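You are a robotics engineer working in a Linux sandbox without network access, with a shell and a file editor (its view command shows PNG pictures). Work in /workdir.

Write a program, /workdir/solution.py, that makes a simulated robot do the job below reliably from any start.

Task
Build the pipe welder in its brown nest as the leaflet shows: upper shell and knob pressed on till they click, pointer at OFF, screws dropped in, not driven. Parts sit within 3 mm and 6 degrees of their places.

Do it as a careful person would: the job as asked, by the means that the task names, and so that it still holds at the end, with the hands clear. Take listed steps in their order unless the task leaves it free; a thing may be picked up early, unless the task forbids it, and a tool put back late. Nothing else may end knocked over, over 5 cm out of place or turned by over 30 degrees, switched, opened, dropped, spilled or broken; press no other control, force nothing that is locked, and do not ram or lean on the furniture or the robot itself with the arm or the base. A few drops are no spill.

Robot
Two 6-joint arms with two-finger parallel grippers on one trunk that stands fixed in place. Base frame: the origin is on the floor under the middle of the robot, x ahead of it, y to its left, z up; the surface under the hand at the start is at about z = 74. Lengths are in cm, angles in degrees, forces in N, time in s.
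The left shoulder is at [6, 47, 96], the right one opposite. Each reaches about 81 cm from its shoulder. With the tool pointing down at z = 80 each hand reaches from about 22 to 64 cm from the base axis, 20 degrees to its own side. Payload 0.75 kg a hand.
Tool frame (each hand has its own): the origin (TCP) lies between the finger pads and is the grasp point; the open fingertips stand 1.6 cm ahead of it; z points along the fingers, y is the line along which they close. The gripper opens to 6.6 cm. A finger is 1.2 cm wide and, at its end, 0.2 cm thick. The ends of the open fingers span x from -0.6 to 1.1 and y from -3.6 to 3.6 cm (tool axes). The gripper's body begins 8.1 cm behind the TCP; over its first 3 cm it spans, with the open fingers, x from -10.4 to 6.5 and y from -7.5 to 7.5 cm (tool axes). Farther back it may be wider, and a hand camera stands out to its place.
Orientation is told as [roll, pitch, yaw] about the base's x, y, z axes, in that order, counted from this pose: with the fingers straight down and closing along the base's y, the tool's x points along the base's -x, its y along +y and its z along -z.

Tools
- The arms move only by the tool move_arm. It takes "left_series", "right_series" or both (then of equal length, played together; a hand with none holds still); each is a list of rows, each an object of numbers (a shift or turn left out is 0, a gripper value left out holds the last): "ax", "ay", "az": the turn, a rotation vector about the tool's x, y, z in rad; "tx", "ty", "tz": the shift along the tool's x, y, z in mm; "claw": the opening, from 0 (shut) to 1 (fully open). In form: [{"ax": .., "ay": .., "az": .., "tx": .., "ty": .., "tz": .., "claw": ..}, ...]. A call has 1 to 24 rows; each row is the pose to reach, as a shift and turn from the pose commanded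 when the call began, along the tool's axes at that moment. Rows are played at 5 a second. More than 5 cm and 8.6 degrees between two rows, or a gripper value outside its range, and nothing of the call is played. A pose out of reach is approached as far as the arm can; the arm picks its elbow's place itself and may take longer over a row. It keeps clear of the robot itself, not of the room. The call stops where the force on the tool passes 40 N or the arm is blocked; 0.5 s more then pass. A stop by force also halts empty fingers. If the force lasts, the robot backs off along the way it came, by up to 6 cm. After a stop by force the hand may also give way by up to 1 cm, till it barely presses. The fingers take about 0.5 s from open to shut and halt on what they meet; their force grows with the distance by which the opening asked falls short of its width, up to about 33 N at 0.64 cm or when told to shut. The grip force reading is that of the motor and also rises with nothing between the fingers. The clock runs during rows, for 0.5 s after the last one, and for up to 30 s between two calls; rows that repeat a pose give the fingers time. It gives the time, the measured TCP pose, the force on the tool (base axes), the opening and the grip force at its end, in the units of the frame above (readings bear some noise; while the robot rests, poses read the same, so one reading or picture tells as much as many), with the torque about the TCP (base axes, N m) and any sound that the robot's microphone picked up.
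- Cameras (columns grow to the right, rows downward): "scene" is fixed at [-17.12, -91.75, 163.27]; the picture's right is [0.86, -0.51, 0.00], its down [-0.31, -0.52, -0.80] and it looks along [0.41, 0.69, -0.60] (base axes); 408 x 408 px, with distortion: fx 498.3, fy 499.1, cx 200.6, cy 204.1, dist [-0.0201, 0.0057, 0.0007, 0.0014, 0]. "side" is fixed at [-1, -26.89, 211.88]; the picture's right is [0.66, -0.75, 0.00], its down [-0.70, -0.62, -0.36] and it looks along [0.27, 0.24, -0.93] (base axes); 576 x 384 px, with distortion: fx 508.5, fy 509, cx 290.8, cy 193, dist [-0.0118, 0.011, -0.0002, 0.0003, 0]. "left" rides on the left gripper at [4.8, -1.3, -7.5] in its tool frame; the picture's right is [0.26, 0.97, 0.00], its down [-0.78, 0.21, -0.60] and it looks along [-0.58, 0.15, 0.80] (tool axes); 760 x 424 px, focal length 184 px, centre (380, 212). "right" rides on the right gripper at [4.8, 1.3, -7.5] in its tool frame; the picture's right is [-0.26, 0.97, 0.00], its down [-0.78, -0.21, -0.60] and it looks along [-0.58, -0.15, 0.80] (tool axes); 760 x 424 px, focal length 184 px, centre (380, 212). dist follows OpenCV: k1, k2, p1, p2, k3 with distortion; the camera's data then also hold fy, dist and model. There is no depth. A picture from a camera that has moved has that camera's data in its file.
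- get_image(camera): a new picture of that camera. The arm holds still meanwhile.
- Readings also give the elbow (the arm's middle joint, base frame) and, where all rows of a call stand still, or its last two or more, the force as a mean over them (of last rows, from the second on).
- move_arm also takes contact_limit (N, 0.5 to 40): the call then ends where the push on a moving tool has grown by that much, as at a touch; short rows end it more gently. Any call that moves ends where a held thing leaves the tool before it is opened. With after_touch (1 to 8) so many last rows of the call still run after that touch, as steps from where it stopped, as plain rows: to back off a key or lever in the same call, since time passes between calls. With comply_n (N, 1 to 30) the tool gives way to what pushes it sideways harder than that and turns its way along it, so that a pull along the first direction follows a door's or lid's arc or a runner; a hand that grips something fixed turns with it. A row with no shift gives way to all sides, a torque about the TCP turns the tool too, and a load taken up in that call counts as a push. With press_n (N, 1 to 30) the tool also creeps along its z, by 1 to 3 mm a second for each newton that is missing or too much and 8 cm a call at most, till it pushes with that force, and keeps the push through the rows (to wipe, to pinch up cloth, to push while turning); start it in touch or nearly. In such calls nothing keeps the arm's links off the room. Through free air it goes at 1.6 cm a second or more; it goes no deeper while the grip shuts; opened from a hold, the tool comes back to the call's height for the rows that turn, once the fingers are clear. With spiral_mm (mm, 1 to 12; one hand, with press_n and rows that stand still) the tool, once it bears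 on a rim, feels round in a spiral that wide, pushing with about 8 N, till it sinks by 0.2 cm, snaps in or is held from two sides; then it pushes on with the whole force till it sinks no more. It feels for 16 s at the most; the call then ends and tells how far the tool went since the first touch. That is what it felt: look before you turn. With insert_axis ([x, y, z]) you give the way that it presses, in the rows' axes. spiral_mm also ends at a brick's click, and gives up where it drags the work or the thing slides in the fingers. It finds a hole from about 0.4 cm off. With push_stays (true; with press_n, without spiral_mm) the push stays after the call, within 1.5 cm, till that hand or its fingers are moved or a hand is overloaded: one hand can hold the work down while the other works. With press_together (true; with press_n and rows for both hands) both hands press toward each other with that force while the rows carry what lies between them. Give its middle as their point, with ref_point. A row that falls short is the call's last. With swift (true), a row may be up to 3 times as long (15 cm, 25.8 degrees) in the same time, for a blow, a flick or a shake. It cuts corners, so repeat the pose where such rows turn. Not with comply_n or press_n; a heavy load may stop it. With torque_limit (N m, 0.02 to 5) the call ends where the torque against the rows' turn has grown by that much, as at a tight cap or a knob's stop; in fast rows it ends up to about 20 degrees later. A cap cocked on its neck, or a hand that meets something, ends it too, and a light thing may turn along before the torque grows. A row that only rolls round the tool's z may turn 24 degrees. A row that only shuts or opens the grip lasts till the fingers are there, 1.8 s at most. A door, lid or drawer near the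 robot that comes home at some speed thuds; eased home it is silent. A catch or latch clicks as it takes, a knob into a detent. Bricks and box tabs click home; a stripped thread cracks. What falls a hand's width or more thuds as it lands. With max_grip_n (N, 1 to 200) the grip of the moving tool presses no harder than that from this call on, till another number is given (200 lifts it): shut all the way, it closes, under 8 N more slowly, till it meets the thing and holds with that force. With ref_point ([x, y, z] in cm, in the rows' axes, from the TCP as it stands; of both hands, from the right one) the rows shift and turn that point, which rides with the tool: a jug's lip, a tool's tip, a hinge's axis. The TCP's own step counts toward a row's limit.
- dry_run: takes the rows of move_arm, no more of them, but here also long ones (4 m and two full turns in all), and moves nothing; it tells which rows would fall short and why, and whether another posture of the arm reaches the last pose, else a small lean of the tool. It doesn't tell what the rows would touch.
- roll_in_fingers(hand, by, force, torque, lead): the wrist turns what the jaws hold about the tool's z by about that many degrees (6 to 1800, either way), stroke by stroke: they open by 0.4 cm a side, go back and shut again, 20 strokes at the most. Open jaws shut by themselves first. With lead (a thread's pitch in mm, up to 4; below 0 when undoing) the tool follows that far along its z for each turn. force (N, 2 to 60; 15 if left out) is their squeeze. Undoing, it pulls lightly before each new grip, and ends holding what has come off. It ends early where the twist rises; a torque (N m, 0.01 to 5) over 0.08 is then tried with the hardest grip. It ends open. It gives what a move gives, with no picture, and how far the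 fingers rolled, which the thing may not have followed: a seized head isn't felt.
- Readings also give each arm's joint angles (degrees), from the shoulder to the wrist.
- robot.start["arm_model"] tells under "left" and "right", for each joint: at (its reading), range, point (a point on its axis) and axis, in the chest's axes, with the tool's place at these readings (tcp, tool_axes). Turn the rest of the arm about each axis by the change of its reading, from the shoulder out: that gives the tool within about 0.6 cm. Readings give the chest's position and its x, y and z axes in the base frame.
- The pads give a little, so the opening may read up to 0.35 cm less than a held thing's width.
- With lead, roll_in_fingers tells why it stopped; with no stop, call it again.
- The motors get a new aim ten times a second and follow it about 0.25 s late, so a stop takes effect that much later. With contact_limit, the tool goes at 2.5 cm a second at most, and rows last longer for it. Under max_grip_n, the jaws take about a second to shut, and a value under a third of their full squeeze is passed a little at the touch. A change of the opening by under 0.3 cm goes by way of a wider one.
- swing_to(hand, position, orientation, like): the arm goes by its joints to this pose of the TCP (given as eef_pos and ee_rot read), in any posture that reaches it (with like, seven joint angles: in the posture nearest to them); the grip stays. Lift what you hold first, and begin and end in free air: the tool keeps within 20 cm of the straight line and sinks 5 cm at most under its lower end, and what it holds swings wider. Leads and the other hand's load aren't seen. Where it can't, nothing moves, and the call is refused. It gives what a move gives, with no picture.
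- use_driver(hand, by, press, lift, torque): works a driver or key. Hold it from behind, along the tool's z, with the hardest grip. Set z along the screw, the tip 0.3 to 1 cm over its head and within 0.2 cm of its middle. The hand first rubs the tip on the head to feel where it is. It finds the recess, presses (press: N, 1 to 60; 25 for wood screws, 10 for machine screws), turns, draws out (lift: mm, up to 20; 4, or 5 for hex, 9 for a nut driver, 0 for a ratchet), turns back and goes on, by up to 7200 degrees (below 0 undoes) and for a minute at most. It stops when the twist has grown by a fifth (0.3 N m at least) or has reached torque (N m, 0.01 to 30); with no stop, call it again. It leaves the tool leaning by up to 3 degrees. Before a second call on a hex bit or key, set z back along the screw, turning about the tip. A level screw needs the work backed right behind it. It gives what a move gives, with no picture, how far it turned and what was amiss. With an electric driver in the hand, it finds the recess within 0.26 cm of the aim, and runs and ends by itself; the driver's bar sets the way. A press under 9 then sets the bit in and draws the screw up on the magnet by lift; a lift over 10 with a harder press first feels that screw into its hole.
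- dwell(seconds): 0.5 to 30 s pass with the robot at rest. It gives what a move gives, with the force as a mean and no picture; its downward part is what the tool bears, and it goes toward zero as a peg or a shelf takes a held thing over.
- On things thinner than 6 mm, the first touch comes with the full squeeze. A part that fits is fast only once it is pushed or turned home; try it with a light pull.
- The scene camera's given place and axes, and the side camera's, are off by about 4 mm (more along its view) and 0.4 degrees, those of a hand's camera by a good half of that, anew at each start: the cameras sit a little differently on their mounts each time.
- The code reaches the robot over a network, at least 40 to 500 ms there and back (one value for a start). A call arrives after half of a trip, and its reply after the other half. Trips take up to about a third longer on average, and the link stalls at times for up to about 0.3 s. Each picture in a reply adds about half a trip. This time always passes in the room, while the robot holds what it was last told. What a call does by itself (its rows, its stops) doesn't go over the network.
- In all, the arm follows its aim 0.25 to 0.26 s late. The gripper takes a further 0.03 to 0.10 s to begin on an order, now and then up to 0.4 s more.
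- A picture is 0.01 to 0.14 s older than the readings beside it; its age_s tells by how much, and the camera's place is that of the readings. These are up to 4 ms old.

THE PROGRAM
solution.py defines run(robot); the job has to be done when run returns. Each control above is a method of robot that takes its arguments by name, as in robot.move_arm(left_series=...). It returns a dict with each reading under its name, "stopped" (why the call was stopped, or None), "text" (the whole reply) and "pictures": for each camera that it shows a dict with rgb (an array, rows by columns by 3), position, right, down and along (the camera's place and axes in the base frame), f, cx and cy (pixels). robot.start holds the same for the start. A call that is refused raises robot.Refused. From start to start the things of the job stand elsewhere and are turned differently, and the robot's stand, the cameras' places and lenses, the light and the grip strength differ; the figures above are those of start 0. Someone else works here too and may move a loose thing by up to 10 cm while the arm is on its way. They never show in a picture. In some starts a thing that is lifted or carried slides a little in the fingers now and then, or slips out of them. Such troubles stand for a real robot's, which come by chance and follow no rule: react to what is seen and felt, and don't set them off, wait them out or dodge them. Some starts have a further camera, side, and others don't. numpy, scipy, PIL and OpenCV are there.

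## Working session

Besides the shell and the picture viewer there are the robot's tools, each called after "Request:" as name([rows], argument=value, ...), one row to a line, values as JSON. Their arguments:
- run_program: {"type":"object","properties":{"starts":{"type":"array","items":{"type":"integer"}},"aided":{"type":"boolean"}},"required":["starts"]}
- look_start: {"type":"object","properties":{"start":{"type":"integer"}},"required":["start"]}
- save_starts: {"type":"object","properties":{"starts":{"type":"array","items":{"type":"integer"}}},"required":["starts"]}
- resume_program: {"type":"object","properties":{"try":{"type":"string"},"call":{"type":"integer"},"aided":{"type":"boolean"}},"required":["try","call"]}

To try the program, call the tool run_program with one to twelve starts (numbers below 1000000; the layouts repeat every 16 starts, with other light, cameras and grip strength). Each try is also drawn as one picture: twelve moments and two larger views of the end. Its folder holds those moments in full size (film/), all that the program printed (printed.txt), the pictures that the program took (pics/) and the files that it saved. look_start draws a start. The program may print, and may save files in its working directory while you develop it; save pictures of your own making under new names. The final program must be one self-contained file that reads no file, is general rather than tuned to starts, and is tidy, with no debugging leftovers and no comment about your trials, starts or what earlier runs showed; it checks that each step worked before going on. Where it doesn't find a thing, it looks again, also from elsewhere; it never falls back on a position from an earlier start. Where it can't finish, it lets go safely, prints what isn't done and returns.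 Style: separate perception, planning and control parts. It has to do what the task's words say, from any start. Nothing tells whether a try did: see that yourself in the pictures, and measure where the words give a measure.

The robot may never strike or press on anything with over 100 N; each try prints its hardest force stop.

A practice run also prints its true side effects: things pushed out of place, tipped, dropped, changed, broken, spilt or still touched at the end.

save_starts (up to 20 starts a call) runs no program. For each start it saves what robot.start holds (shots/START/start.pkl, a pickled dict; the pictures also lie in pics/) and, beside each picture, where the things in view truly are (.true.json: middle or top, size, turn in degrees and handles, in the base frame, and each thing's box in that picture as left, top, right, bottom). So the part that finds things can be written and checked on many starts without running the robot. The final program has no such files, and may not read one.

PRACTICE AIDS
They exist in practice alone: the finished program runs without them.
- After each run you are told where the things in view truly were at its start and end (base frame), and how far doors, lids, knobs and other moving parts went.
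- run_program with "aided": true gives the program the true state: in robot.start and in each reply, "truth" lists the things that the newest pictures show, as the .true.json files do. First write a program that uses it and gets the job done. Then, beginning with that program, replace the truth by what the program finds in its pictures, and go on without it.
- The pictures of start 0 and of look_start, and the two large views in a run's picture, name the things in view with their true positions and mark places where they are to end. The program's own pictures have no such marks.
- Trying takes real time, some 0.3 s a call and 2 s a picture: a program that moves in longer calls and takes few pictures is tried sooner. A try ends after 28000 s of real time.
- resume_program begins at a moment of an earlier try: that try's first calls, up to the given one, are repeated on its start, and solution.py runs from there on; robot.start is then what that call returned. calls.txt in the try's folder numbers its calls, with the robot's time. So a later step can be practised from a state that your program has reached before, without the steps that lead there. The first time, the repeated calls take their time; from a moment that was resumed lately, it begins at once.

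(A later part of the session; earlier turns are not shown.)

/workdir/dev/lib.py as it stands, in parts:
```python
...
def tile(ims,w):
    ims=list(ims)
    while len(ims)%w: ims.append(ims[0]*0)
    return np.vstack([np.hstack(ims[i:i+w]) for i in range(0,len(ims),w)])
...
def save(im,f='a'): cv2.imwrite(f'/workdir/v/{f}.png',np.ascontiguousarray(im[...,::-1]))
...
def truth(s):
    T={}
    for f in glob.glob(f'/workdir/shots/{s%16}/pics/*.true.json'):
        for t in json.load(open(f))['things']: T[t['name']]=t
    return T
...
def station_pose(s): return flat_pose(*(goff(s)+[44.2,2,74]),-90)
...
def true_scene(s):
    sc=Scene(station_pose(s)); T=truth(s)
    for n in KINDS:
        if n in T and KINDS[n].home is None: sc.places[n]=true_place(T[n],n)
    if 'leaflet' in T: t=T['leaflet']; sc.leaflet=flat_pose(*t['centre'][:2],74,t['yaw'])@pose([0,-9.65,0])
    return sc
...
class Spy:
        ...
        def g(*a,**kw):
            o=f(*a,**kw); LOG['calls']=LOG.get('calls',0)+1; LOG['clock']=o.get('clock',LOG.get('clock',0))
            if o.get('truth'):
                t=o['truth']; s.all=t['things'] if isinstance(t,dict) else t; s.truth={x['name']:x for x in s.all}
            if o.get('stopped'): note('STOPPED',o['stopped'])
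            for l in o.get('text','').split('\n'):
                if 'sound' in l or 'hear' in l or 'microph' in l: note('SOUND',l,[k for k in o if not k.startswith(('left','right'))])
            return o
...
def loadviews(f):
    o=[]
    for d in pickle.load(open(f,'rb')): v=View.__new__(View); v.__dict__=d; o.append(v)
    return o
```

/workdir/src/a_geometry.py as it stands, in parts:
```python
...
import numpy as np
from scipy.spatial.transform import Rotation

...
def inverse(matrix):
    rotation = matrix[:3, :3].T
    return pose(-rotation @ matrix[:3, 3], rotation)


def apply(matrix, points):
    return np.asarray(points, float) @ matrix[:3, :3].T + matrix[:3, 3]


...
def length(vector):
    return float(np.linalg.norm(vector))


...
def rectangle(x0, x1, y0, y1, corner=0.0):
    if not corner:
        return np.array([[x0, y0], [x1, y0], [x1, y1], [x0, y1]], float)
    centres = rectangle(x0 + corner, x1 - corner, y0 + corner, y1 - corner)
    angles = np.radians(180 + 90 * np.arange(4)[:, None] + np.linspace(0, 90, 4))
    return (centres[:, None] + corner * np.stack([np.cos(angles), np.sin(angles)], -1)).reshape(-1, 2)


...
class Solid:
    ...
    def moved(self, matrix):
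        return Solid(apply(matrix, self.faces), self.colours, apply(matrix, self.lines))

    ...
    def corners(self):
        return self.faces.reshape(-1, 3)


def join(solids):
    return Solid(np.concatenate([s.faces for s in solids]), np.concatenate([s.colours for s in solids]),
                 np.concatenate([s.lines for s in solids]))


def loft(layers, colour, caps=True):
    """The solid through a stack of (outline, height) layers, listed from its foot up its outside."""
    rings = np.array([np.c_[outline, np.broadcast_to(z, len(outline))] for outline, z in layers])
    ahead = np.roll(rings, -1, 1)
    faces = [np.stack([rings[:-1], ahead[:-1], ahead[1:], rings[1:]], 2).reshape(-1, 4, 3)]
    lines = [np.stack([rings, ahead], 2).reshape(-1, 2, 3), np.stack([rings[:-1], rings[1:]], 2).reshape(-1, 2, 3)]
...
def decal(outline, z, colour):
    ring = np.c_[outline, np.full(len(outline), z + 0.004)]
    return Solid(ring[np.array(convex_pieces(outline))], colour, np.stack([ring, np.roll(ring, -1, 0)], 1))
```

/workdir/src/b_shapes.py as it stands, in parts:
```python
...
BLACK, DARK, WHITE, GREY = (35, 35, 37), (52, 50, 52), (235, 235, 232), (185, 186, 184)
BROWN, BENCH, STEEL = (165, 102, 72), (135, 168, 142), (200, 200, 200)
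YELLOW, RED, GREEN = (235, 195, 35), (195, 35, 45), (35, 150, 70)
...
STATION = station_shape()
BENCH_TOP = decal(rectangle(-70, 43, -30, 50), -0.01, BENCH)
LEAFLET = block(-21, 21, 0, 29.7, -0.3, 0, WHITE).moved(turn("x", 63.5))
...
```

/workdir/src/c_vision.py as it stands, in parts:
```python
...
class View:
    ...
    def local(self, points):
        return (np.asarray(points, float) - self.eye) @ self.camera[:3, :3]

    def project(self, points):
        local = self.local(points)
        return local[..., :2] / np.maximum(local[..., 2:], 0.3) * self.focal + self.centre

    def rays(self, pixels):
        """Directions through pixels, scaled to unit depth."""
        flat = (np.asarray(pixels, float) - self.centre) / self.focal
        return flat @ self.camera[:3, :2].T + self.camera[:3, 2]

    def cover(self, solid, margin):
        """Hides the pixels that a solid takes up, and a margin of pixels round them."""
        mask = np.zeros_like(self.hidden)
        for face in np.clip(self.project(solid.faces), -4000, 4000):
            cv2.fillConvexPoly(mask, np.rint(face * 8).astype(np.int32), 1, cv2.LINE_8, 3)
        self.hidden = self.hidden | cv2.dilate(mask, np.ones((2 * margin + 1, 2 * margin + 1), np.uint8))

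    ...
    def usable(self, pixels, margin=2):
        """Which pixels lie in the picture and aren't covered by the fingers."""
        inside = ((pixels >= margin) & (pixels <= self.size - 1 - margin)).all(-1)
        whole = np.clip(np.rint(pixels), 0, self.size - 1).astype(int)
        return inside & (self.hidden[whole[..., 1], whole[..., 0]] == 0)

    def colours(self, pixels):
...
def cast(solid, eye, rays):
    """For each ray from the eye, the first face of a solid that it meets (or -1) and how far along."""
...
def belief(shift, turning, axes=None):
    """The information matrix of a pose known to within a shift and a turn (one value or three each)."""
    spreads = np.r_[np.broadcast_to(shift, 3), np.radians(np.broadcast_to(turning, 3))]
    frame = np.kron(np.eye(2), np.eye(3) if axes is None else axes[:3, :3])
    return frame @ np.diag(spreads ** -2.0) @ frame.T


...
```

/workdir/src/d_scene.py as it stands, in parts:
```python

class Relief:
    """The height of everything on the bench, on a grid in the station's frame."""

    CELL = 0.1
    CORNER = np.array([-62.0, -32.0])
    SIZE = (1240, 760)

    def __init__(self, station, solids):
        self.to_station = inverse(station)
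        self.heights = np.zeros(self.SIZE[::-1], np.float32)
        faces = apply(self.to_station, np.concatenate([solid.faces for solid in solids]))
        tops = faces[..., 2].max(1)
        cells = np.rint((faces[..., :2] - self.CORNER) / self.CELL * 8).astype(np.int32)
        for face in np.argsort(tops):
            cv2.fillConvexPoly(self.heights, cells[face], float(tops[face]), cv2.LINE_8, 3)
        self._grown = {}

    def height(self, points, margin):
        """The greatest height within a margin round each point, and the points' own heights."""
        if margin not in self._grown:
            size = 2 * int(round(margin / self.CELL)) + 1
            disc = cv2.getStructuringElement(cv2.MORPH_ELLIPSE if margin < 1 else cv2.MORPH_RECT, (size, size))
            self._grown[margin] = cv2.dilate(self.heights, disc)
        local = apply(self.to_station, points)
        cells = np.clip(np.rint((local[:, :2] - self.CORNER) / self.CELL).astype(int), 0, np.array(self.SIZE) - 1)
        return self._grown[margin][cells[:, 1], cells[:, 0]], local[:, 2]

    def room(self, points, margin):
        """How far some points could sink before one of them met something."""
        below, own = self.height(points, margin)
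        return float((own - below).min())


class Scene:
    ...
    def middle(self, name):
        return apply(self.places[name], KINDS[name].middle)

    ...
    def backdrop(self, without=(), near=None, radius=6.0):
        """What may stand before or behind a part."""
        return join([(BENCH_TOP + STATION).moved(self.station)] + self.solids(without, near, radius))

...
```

View /workdir/v/a.png

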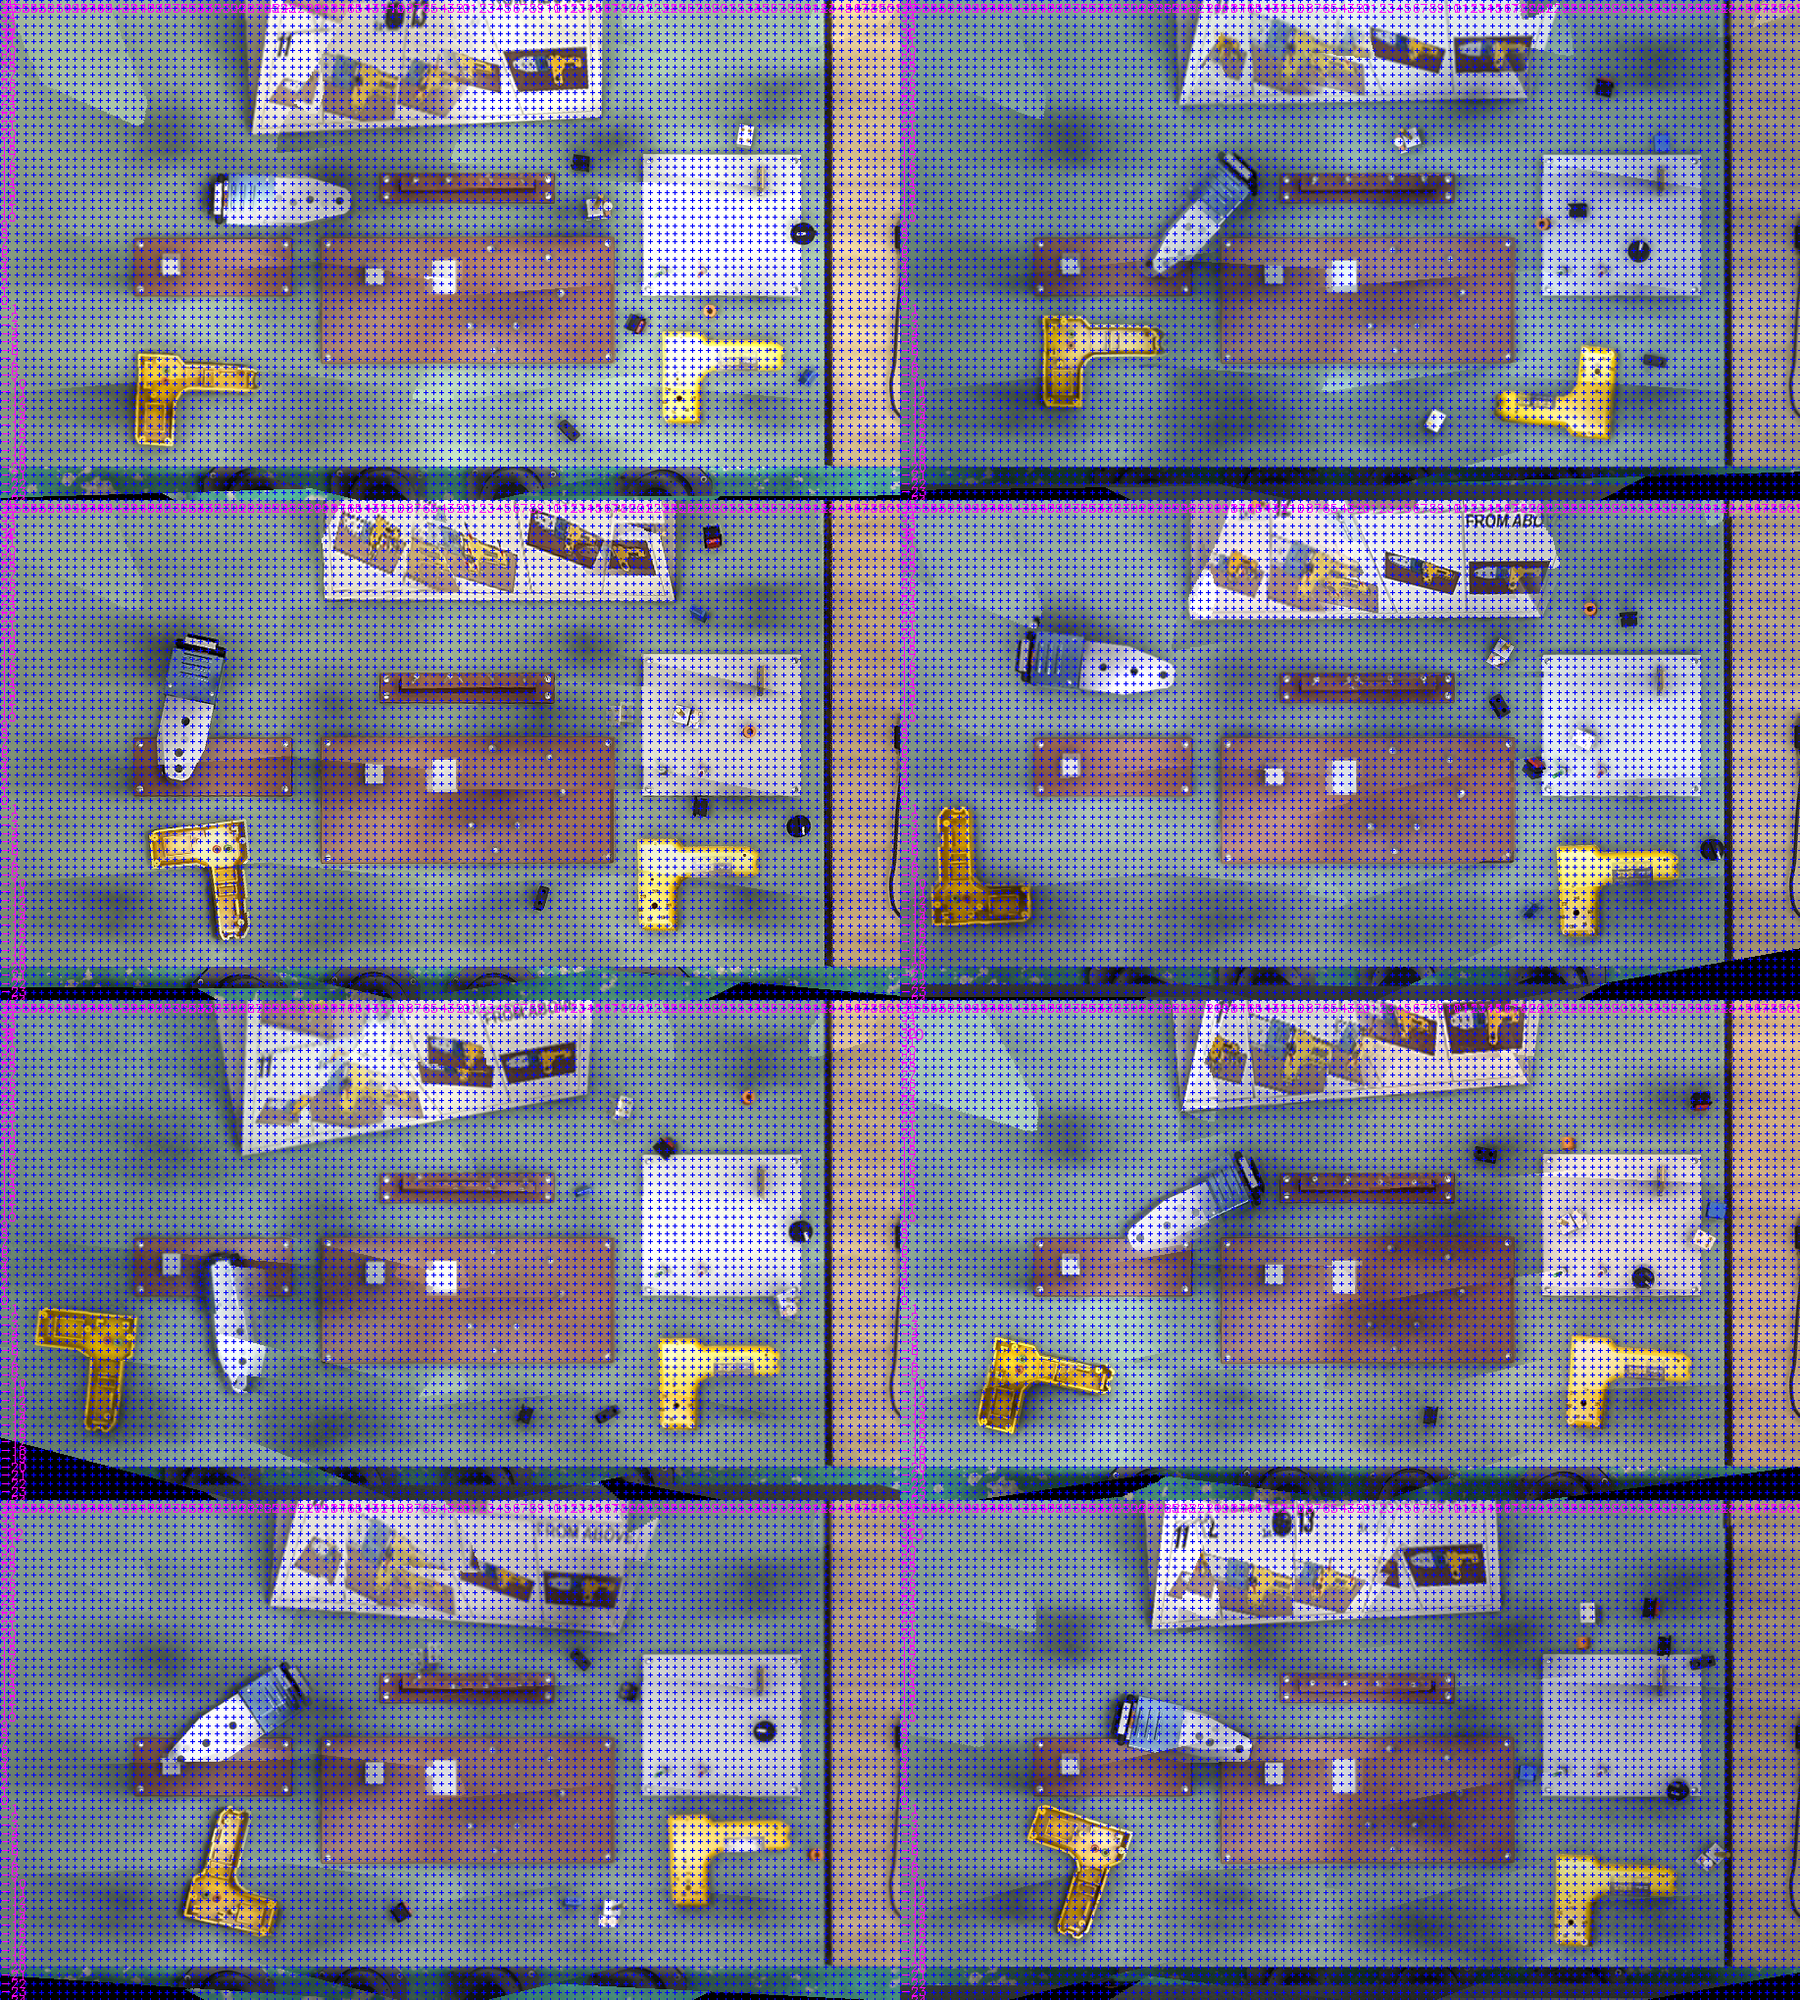

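```bash
cd /workdir; python - <<'E'
p='src/b_shapes.py'; s=open(p).read()
s=s.replace("BENCH_TOP = decal(rectangle(-70, 43, -30, 50), -0.01, BENCH)","""BENCH_TOP = join([decal(rectangle(x0, x1, -19.8, 50), -0.01, colour) for x0, x1, colour in (
    (-70, 43, BENCH), (43, 43.8, (60, 50, 40)), (43.8, 50, (205, 170, 120)))])""")
open(p,'w').write(s)
p='src/a_geometry.py'; s=open(p).read()
s=s.replace("from scipy.spatial.transform","from scipy.optimize import linprog\nfrom scipy.spatial.transform")
s=s.replace('''        return self.faces.reshape(-1, 3)

''','''        return self.faces.reshape(-1, 3)

    def skin(self, spacing):
        """Points all over the faces, about one for each cube of a given size."""
        points = []
        for face in self.faces:
            u, v = (np.linspace(0, 1, int(2 * length(face[k] - face[0]) / spacing) + 2) for k in (1, 3))
            u, v = u[:, None, None], v[:, None]
            points.append(((face[0] * (1 - u) + face[1] * u) * (1 - v) + (face[3] * (1 - u) + face[2] * u) * v).reshape(-1, 3))
        points = np.concatenate([self.corners()] + points)
        return points[np.unique(np.rint(points / spacing), axis=0, return_index=True)[1]]

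''')
open(p,'w').write(s)
p='src/d_scene.py'; s=open(p).read()
a=s.index('class Relief:'); b=s.index('    def height(')
s=s[:a]+'''class Relief:
    """The height and the colour of everything on the bench, on a grid in the station's frame."""

    CELL = 0.1
    CORNER = np.array([-62.0, -32.0])
    SIZE = (1240, 760)

    def __init__(self, station, solids):
        self.station, self.to_station = station, inverse(station)
        solid = join(solids).moved(self.to_station)
        self.tops, self.colours = np.r_[0, solid.faces[..., 2].max(1).clip(0)], np.r_[[(0, 0, 0)], solid.colours]
        self.faces = np.zeros(self.SIZE[::-1], np.uint16)
        cells = np.rint((solid.faces[..., :2] - self.CORNER) / self.CELL * 8).astype(np.int32)
        for face in np.argsort(self.tops[1:]):
            cv2.fillConvexPoly(self.faces, cells[face], int(face + 1), cv2.LINE_8, 3)
        self.heights = self.tops.astype(np.float32)[self.faces]
        self._grown = {}

    def picture(self, view):
        """The colours that a view should show; black where they aren't known."""
        lens = np.array([[view.focal[0], 0, view.centre[0]], [0, view.focal[1], view.centre[1]], [0, 0, 1]])
        seen = np.zeros(view.hidden.shape, np.uint16)
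        for level in np.arange(0, min(self.tops.max(), 5.0), 0.2):
            plane = np.c_[self.station[:3, :2] * self.CELL, apply(self.station, np.r_[self.CORNER, level]) - view.eye]
            faces = cv2.warpPerspective(self.faces, lens @ view.camera[:3, :3].T @ plane, tuple(map(int, view.size)),
                                        flags=cv2.INTER_NEAREST)
            seen = np.where(self.tops[faces] > level - 0.05, faces, seen)
        return self.colours.astype(np.float32)[seen * (view.rays(view.pixels())[..., 2] < -0.2)]

'''+s[b:]
open(p,'w').write(s)
p='src/c_vision.py'; s=open(p).read()
s=s.replace('''    def rays(self, pixels):''','''    def pixels(self):
        return np.stack(np.meshgrid(*map(np.arange, self.size)), -1)

    def rays(self, pixels):''')
open(p,'w').write(s)
E
cat > src/db_evidence.py <<'E'


def mismatch(rgb, colour, dimmest, brightest, sheen):
    """How badly pixels fit a colour, from 0 to 1, when that may be dimmer or brighter and have a white sheen."""
    colour = np.asarray(colour, np.float32)
    level, own_level = rgb.mean(-1), colour.mean(-1) + 1e-3
    tint, own_tint = rgb - level[..., None], colour - own_level[..., None]
    strength = np.einsum("...k,...k->...", own_tint, own_tint) + 1e-3
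    light = np.clip(np.einsum("...k,...k->...", tint, own_tint) / strength, (level - sheen) / own_level, level / own_level)
    light = np.clip(light, dimmest, brightest)
    tint = tint - light[..., None] * own_tint
    excess = level - light * own_level
    misses = (np.einsum("...k,...k->...", tint, tint) / (4 + 0.025 * level + 0.13 * light * np.sqrt(strength)) ** 2
              + ((excess - np.clip(excess, 0, sheen)) / (4 + 0.06 * level)) ** 2)
    return np.minimum(misses / 9, 1)


class Evidence:
    """A view with its light evened out, and how little each of its pixels looks like the bare ground."""

    def __init__(self, view, ground):
        self.view = view
        expected = ground.picture(view)
        known, self.valid = expected.any(2), view.hidden == 0
        expected = np.where(known[..., None], cv2.GaussianBlur(expected, (0, 0), 0.7), np.float32(BENCH))
        rgb = cv2.GaussianBlur(view.rgb.astype(np.float32), (0, 0), 0.6)
        sample = (known & self.valid)[::4, ::4]
        if sample.any():
            rgb /= np.median((rgb / (expected + 1))[::4, ::4][sample], axis=0) + 0.01
        ratio = rgb[::4, ::4].mean(2) / (expected[::4, ::4].mean(2) + 1)
        weight = sample * (1 - mismatch(rgb[::4, ::4], expected[::4, ::4], 0.5, 1.3, 40)) + np.float32(0.02)
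        light = cv2.GaussianBlur(weight * np.where(weight > 0.1, ratio, 1), (0, 0), 5) / cv2.GaussianBlur(weight, (0, 0), 5)
        rgb /= cv2.resize(light, rgb.shape[1::-1])[..., None]
        surprise = np.min([mismatch(rgb, np.roll(expected, shift, (0, 1)), 0.68, 1.1, 22)
                           for shift in ((0, 0), (1, 1), (1, -1), (-1, 1), (-1, -1))], 0)
        self.rgb, self.surprise = rgb.astype(np.float16), np.where(known, surprise, 0.6).astype(np.float16)

    def hide(self, solid, margin):
        before = self.view.hidden
        self.view.cover(solid, margin)
        self.valid &= self.view.hidden == 0
        self.view.hidden = before

    def gain(self, where, colour):
        """How much better than the ground a part's colour explains some pixels, from -1 to 1."""
        misses = mismatch(self.rgb[where].astype(np.float32), colour, 0.4, 1.35, 45)
        return (self.surprise[where] - misses) * self.valid[where]

    def worth(self, points):
        """The pixels of some points, and how well the view shows them."""
        view = self.view
        pixels, sight = view.project(points), view.eye - points
        columns, rows = np.moveaxis(np.clip(np.rint(pixels), 0, view.size - 1).astype(int), -1, 0)
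        distance = np.linalg.norm(sight, axis=-1)
        shown = view.usable(pixels) & self.valid[rows, columns] & (view.local(points)[..., 2] > 2)
        return (rows, columns), shown * (sight[..., 2].clip(0) / distance * 20 / distance) ** 3
E
cd dev; cat > t_ev.py <<'E'
from lib import *
ims=[]
for s,ks in ((6,(1,2)),(13,(2,5)),(4,(2,9)),(10,(2,1))):
    V=[v for v in loadviews('/tmp/sv%d.pkl'%s) if v.tag=='survey']; st=station_pose(s); g=Relief(st,[(BENCH_TOP+STATION).moved(st)])
    for k in ks:
        t=time.time(); e=Evidence(V[k],g); print('%.2f'%(time.time()-t),end=' ')
        ims+=[e.rgb.clip(0,255).astype(np.uint8)[::-1,::-1][60:,150:610],np.dstack([(e.surprise*e.valid*255).astype(np.uint8)]*3)[::-1,::-1][60:,150:610]]
save(tile(ims,4))
E
python t_ev.py
```

```text
0.21 0.19 0.19 0.19 0.17 0.18 0.21 0.19 
```

View /workdir/v/a.png

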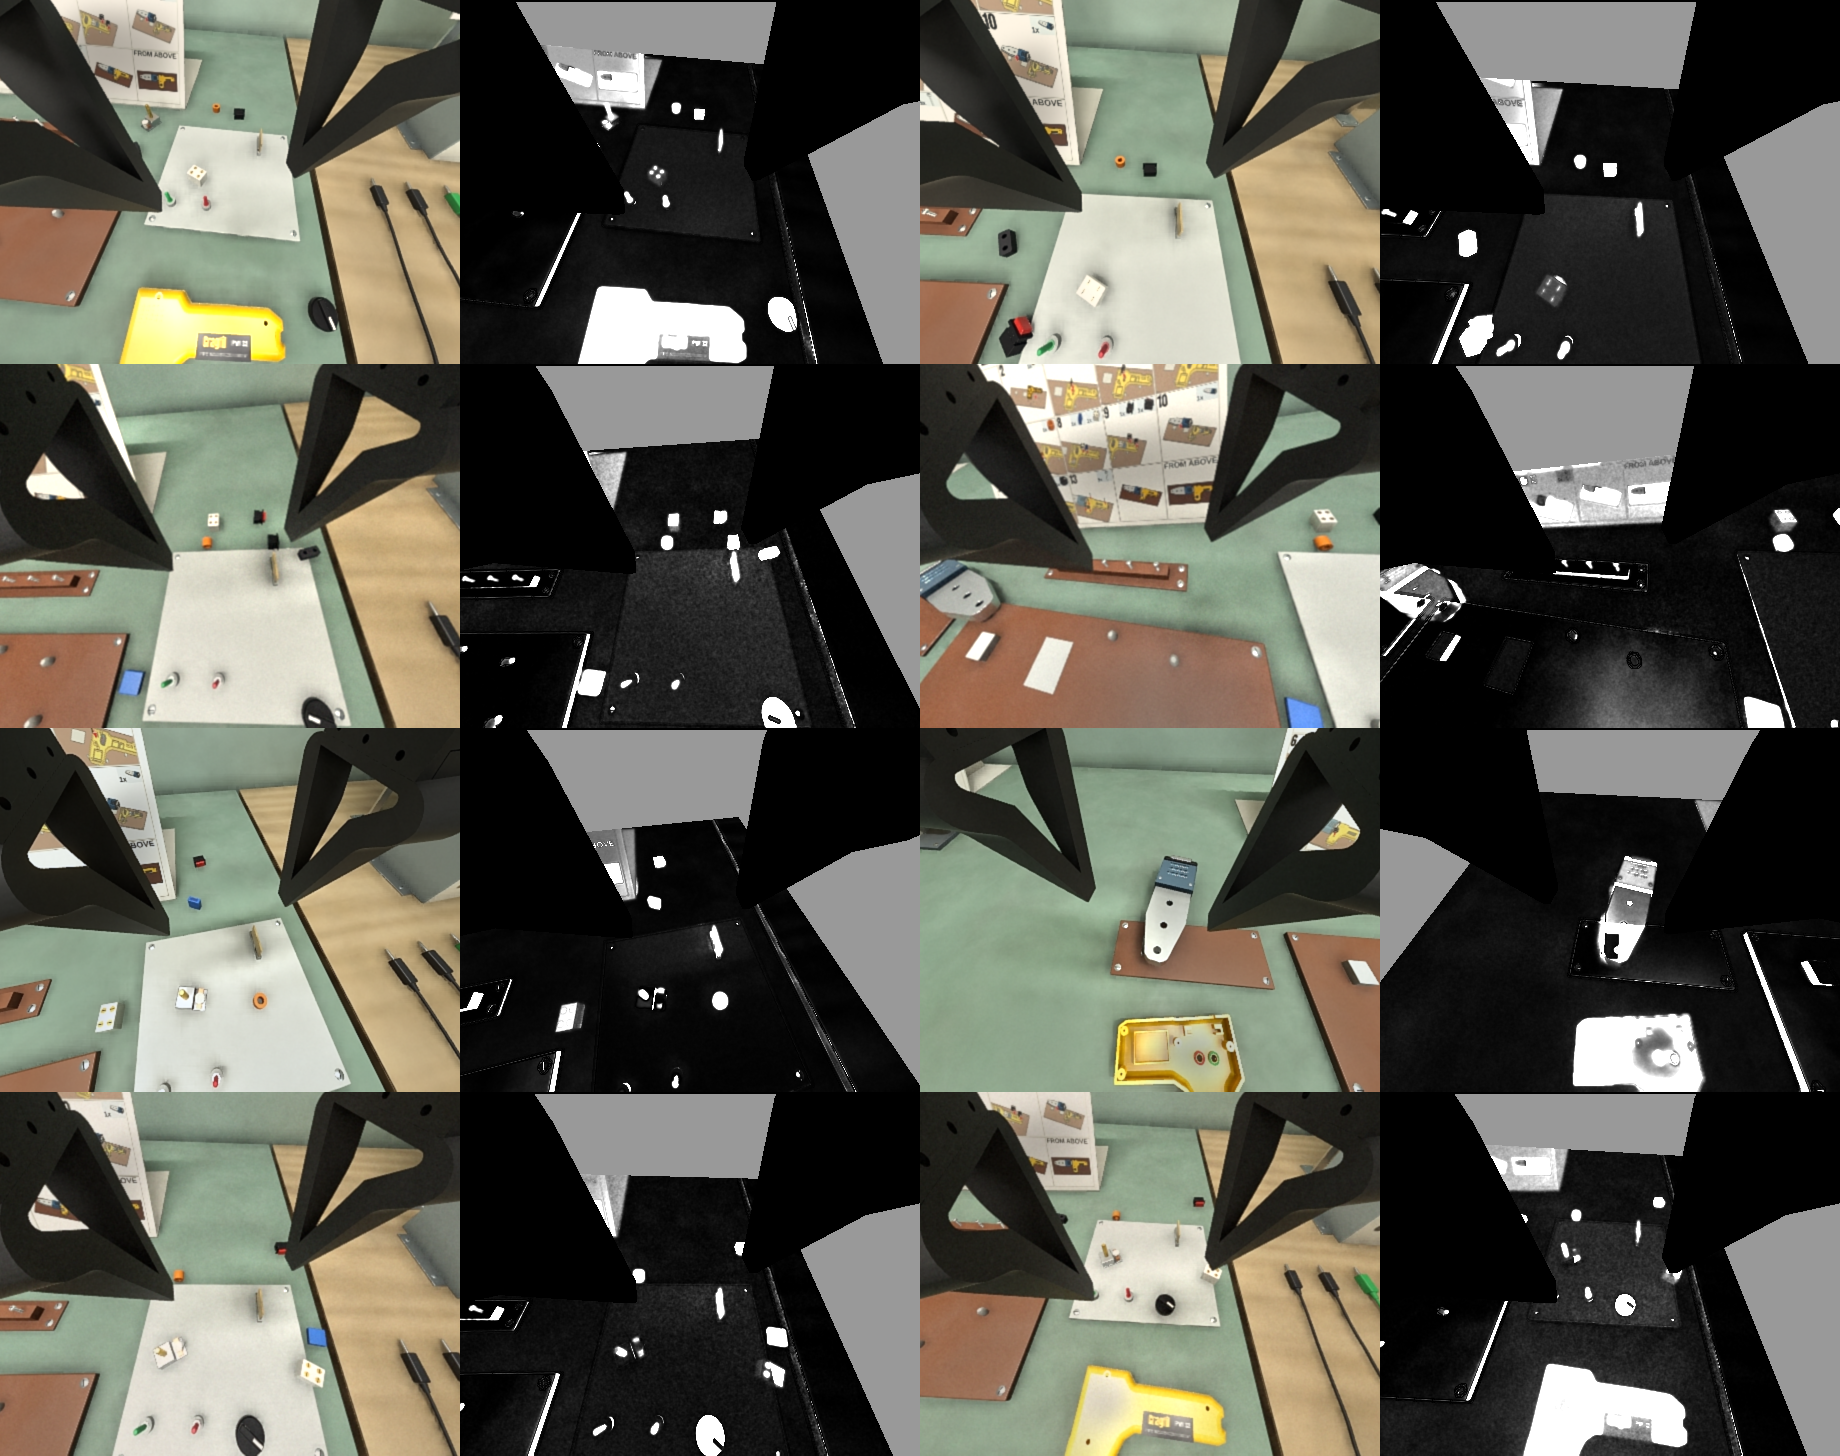

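```bash
cd /workdir/dev; cat > t_col.py <<'E'
from lib import *
from fitter import *
import collections
acc=collections.defaultdict(list)
for s in (0,1,4,6,8,10,12,13):
    V=[v for v in loadviews('/tmp/sv%d.pkl'%s)]; st=station_pose(s); g=Relief(st,[(BENCH_TOP+STATION).moved(st)]); sc=true_scene(s); T=truth(s)
    E=[Evidence(v,g) for v in V]
    for e in E[::3]:
        ex=g.picture(e.view)[::6,::6]; r=e.rgb[::6,::6].astype(float); ok=e.valid[::6,::6]
        raw=e.view.rgb[::6,::6].astype(float); b=ok&(ex==BENCH).all(2); raw=raw/np.median(raw[b],0)*BENCH
        for c in (BROWN,(215,215,212),(205,170,120)):
            m=ok&(ex==c).all(2)
            if m.sum()>80: acc['ground',c].append(np.median(raw[m],0)[None])
    for n,k in KINDS.items():
        if n[:5]=='screw' or (n in T and T[n]['tilt']>1): continue
        c=sc.middle(n); best=sorted(E,key=lambda e:-e.worth(c)[1])[:3]
        f=Fit([e.view for e in best],k.shape,sc.places[n],belief([.15,.15,.04],[.5,.5,2]),sc.backdrop([n],c),(4,3,2))
        for e in best:
            v=e.view; P=v.project(apply(f.place,k.shape.corners())); lo=np.maximum(P.min(0),0).astype(int); hi=np.minimum(P.max(0),v.size-1).astype(int)
            px=np.stack(np.meshgrid(np.arange(lo[0],hi[0]),np.arange(lo[1],hi[1])),-1).reshape(-1,2)
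            if not len(px): continue
            S=k.shape.moved(f.place); fa,_=cast(S,v.eye,v.rays(px)); ok=(fa>=0)&e.valid[px[:,1],px[:,0]]
            for col in set(map(tuple,S.colours)):
                for top in (0,1):
                    m=ok&(S.colours[fa]==col).all(1)&((S.normals[fa,2]>.7)==top)
                    if m.sum()>2: x=e.rgb[px[m,1],px[m,0]].astype(float); acc[n[:9]+' st'[top+1],tuple(map(int,col))].append(x[np.random.randint(len(x),size=40)])
for k in sorted(acc):
    x=np.concatenate(acc[k]); l=x.mean(1); print(*k,'med',np.median(x,0).round().astype(int),'luma',np.percentile(l,[5,50,95]).round().astype(int),'sd tint',(x-l[:,None]).std(0).round().astype(int))
E
python t_col.py
```

```text
blue capas (45, 90, 170) med [ 48  76 101] luma [ 46  75 117] sd tint [ 9  4 13]
blue capat (35, 52, 110) med [ 71 106 169] luma [ 97 115 148] sd tint [7 2 7]
blue capat (45, 90, 170) med [ 91 135 195] luma [119 140 167] sd tint [11  4 14]
dial thers (190, 155, 65) med [134 120  67] luma [ 70 106 179] sd tint [11  4 14]
dial thers (200, 125, 75) med [140 109  87] luma [ 64 112 210] sd tint [13  4 11]
dial thers (200, 200, 200) med [133 142 130] luma [ 89 135 196] sd tint [6 3 4]
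dial thers (235, 235, 232) med [165 162 145] luma [ 81 156 219] sd tint [10  3  8]
dial thert (190, 155, 65) med [190 168  92] luma [109 149 223] sd tint [10  5 13]
dial thert (200, 125, 75) med [184 144 106] luma [ 70 144 229] sd tint [16  5 13]
dial thert (200, 200, 200) med [194 197 185] luma [114 191 253] sd tint [7 3 7]
dial thert (235, 235, 232) med [248 250 233] luma [214 244 279] sd tint [8 4 7]
green inds (35, 150, 70) med [ 59 135  78] luma [ 66  92 169] sd tint [11 14  4]
green indt (35, 150, 70) med [ 92 160 106] luma [ 87 120 162] sd tint [11 12  4]
ground (165, 102, 72) med [137 104  78] luma [ 95 106 126] sd tint [4 2 4]
ground (205, 170, 120) med [173 167 122] luma [140 154 179] sd tint [3 1 4]
ground (215, 215, 212) med [209 231 215] luma [195 218 246] sd tint [4 2 5]
heater uns (52, 50, 52) med [66 81 71] luma [ 18  73 146] sd tint [4 4 3]
heater uns (95, 130, 160) med [ 85 108 106] luma [ 51 101 140] sd tint [6 5 5]
heater uns (200, 200, 200) med [125 140 123] luma [ 85 129 212] sd tint [8 4 4]
heater unt (50, 55, 60) med [ 78 107 118] luma [ 43 101 148] sd tint [5 2 4]
heater unt (52, 50, 52) med [45 47 42] luma [ 14  45 130] sd tint [9 3 8]
heater unt (70, 70, 65) med [70 76 70] luma [ 31  71 149] sd tint [3 2 2]
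heater unt (95, 130, 160) med [112 146 157] luma [103 138 198] sd tint [7 3 6]
heater unt (200, 200, 200) med [176 186 176] luma [150 179 239] sd tint [4 2 4]
lamp keeps (52, 50, 52) med [39 44 40] luma [17 41 95] sd tint [2 3 2]
lamp keept (12, 12, 12) med [23 23 22] luma [ 2 23 62] sd tint [1 1 1]
lamp keept (52, 50, 52) med [62 64 62] luma [44 63 87] sd tint [2 3 2]
lower shes (235, 195, 35) med [165 128   8] luma [ 66 101 157] sd tint [18  9 25]
lower shet (35, 150, 70) med [172 186  73] luma [114 144 175] sd tint [19  7 16]
lower shet (70, 45, 15) med [170 137  36] luma [ 58 114 183] sd tint [25 19 35]
lower shet (195, 35, 45) med [220 142  47] luma [ 98 138 174] sd tint [12 13 19]
lower shet (235, 195, 35) med [240 203  28] luma [108 160 217] sd tint [23 13 33]
mains inls (52, 50, 52) med [41 46 39] luma [  9  42 112] sd tint [3 3 3]
mains inls (130, 130, 130) med [54 58 46] luma [40 51 87] sd tint [3 2 3]
mains inls (190, 155, 65) med [77 82 61] luma [ 47  74 124] sd tint [5 2 5]
mains inlt (52, 50, 52) med [42 43 40] luma [31 42 76] sd tint [2 2 2]
mica shies (185, 160, 100) med [143 132 104] luma [100 125 165] sd tint [8 3 9]
mica shiet (185, 160, 100) med [197 181 137] luma [136 172 202] sd tint [7 4 9]
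pointer ks (52, 50, 52) med [37 36 32] luma [ 14  35 135] sd tint [4 3 6]
pointer kt (52, 50, 52) med [40 40 37] luma [ 23  39 155] sd tint [4 3 4]
pointer kt (235, 235, 232) med [219 218 210] luma [155 216 269] sd tint [6 3 6]
red indics (195, 35, 45) med [157  66  65] luma [ 73  95 175] sd tint [18 10  8]
red indict (195, 35, 45) med [185 104 101] luma [ 87 129 210] sd tint [22 13 10]
rocker sws (52, 50, 52) med [39 34 28] luma [11 34 91] sd tint [15  8  8]
rocker sws (205, 55, 50) med [119  70  58] luma [ 37  83 145] sd tint [22 12 11]
rocker swt (52, 50, 52) med [36 36 33] luma [27 35 68] sd tint [8 4 4]
rocker swt (205, 55, 50) med [174  77  67] luma [ 74 107 143] sd tint [20 11  9]
shaft buss (220, 110, 30) med [134  84  36] luma [ 42  87 137] sd tint [18  4 16]
shaft bust (220, 110, 30) med [237 157  76] luma [128 159 181] sd tint [15  4 13]
terminal s (235, 235, 232) med [138 147 126] luma [ 95 136 199] sd tint [7 4 5]
terminal t (190, 155, 65) med [209 197 150] luma [105 187 262] sd tint [13  5 16]
terminal t (235, 235, 232) med [252 253 232] luma [207 245 293] sd tint [8 3 9]
upper shes (235, 195, 35) med [175 149  43] luma [ 80 122 165] sd tint [22 10 31]
upper shet (60, 35, 12) med [127 100  20] luma [ 20  84 172] sd tint [18 14 29]
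upper shet (70, 68, 70) med [141 132  79] luma [ 48 119 254] sd tint [21 12 33]
upper shet (235, 195, 35) med [268 248  87] luma [151 202 259] sd tint [30 14 41]
```

```bash
cd /workdir; python - <<'E'
p='src/b_shapes.py'; s=open(p).read()
s=s.replace("BROWN, BENCH, STEEL = (165, 102, 72), (135, 168, 142), (200, 200, 200)","BROWN, BENCH, STEEL = (142, 99, 79), (140, 160, 144), (195, 195, 195)")
s=s.replace("(215, 215, 212)","(217, 220, 218)").replace("(205, 170, 120)","(179, 159, 124)")
open(p,'w').write(s)
E
cd dev; sed -i 's/(215,215,212),(205,170,120)/(217,220,218),(179,159,124)/' t_col.py; python t_col.py | cut -c1-100
```

```text
blue capas (45, 90, 170) med [ 48  71 105] luma [ 49  75 116] sd tint [ 9  4 12]
blue capat (35, 52, 110) med [ 70 102 174] luma [ 96 115 146] sd tint [7 2 7]
blue capat (45, 90, 170) med [ 90 128 199] luma [118 139 168] sd tint [11  4 14]
dial thers (190, 155, 65) med [133 117  70] luma [ 70 106 182] sd tint [11  4 15]
dial thers (195, 195, 195) med [134 141 137] luma [ 90 137 194] sd tint [4 3 4]
dial thers (200, 125, 75) med [141 113  92] luma [ 65 117 209] sd tint [13  3 12]
dial thers (235, 235, 232) med [164 158 148] luma [ 84 157 216] sd tint [9 2 8]
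dial thert (190, 155, 65) med [189 161  94] luma [105 147 227] sd tint [11  4 14]
dial thert (195, 195, 195) med [194 192 191] luma [110 192 251] sd tint [5 3 7]
dial thert (200, 125, 75) med [179 140 111] luma [ 66 142 231] sd tint [16  4 13]
dial thert (235, 235, 232) med [248 245 242] luma [213 245 279] sd tint [5 2 7]
green inds (35, 150, 70) med [ 57 134  81] luma [ 67  90 163] sd tint [11 14  4]
green indt (35, 150, 70) med [ 96 158 114] luma [ 86 122 165] sd tint [10 13  4]
ground (142, 99, 79) med [142  99  79] luma [ 95 106 127] sd tint [5 2 4]
ground (179, 159, 124) med [180 159 124] luma [140 155 179] sd tint [4 1 4]
ground (217, 220, 218) med [217 220 218] luma [195 218 246] sd tint [4 2 5]
heater uns (52, 50, 52) med [63 75 69] luma [ 19  70 150] sd tint [4 3 3]
heater uns (95, 130, 160) med [ 84 102 106] luma [ 48  98 137] sd tint [6 4 5]
heater uns (195, 195, 195) med [120 132 125] luma [ 87 126 203] sd tint [9 4 5]
heater unt (50, 55, 60) med [ 78 103 122] luma [ 47 101 165] sd tint [6 1 5]
heater unt (52, 50, 52) med [44 46 45] luma [ 15  45 126] sd tint [7 2 7]
heater unt (70, 70, 65) med [64 68 67] luma [ 31  66 139] sd tint [2 2 2]
heater unt (95, 130, 160) med [112 139 160] luma [101 137 197] sd tint [7 2 7]
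heater unt (195, 195, 195) med [177 179 179] luma [147 178 228] sd tint [3 2 4]
lamp keeps (52, 50, 52) med [37 41 40] luma [16 39 93] sd tint [2 2 1]
lamp keept (12, 12, 12) med [22 22 23] luma [ 2 22 62] sd tint [1 1 1]
lamp keept (52, 50, 52) med [62 62 64] luma [43 63 84] sd tint [2 2 1]
lower shes (235, 195, 35) med [165 120   7] luma [ 64 100 155] sd tint [19  8 25]
lower shet (35, 150, 70) med [175 178  74] luma [114 142 174] sd tint [19  7 16]
lower shet (70, 45, 15) med [178 131  37] luma [ 56 117 188] sd tint [26 19 35]
lower shet (195, 35, 45) med [223 135  48] luma [ 97 136 171] sd tint [11 12 19]
lower shet (235, 195, 35) med [245 199  31] luma [109 160 214] sd tint [23 12 34]
mains inls (52, 50, 52) med [41 43 41] luma [ 10  42 101] sd tint [2 3 2]
mains inls (130, 130, 130) med [54 59 50] luma [39 55 86] sd tint [2 2 3]
mains inls (190, 155, 65) med [76 76 61] luma [ 46  72 124] sd tint [3 1 4]
mains inlt (52, 50, 52) med [41 41 42] luma [32 41 69] sd tint [2 2 1]
mica shies (185, 160, 100) med [142 132 108] luma [101 127 167] sd tint [ 8  2 10]
mica shiet (185, 160, 100) med [194 181 145] luma [138 174 205] sd tint [ 8  3 10]
pointer ks (52, 50, 52) med [35 35 33] luma [ 13  34 148] sd tint [6 4 9]
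pointer kt (52, 50, 52) med [38 38 38] luma [ 23  38 137] sd tint [3 2 2]
pointer kt (235, 235, 232) med [214 214 221] luma [155 216 271] sd tint [4 2 5]
red indics (195, 35, 45) med [156  62  64] luma [ 74  94 173] sd tint [19 10  9]
red indict (195, 35, 45) med [183 104 106] luma [ 88 131 211] sd tint [23 12 11]
rocker sws (52, 50, 52) med [40 33 29] luma [10 34 95] sd tint [15  8  7]
rocker sws (205, 55, 50) med [117  68  61] luma [ 37  82 144] sd tint [23 12 12]
rocker swt (52, 50, 52) med [36 34 34] luma [27 34 68] sd tint [8 4 4]
rocker swt (205, 55, 50) med [174  76  71] luma [ 75 108 143] sd tint [20 11  9]
shaft buss (220, 110, 30) med [131  85  38] luma [ 41  88 135] sd tint [17  3 16]
shaft bust (220, 110, 30) med [234 154  80] luma [126 159 179] sd tint [15  3 14]
terminal s (235, 235, 232) med [136 142 130] luma [ 93 136 203] sd tint [5 3 4]
terminal t (190, 155, 65) med [205 190 153] luma [104 184 261] sd tint [12  5 16]
terminal t (235, 235, 232) med [248 246 238] luma [200 244 280] sd tint [6 3 7]
upper shes (235, 195, 35) med [171 144  46] luma [ 81 120 162] sd tint [22  9 31]
upper shet (60, 35, 12) med [125  95  19] luma [ 18  80 163] sd tint [19 13 30]
upper shet (70, 68, 70) med [133 124  81] luma [ 49 117 220] sd tint [22 11 33]
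upper shet (235, 195, 35) med [268 240  87] luma [148 199 251] sd tint [33 13 44]
```

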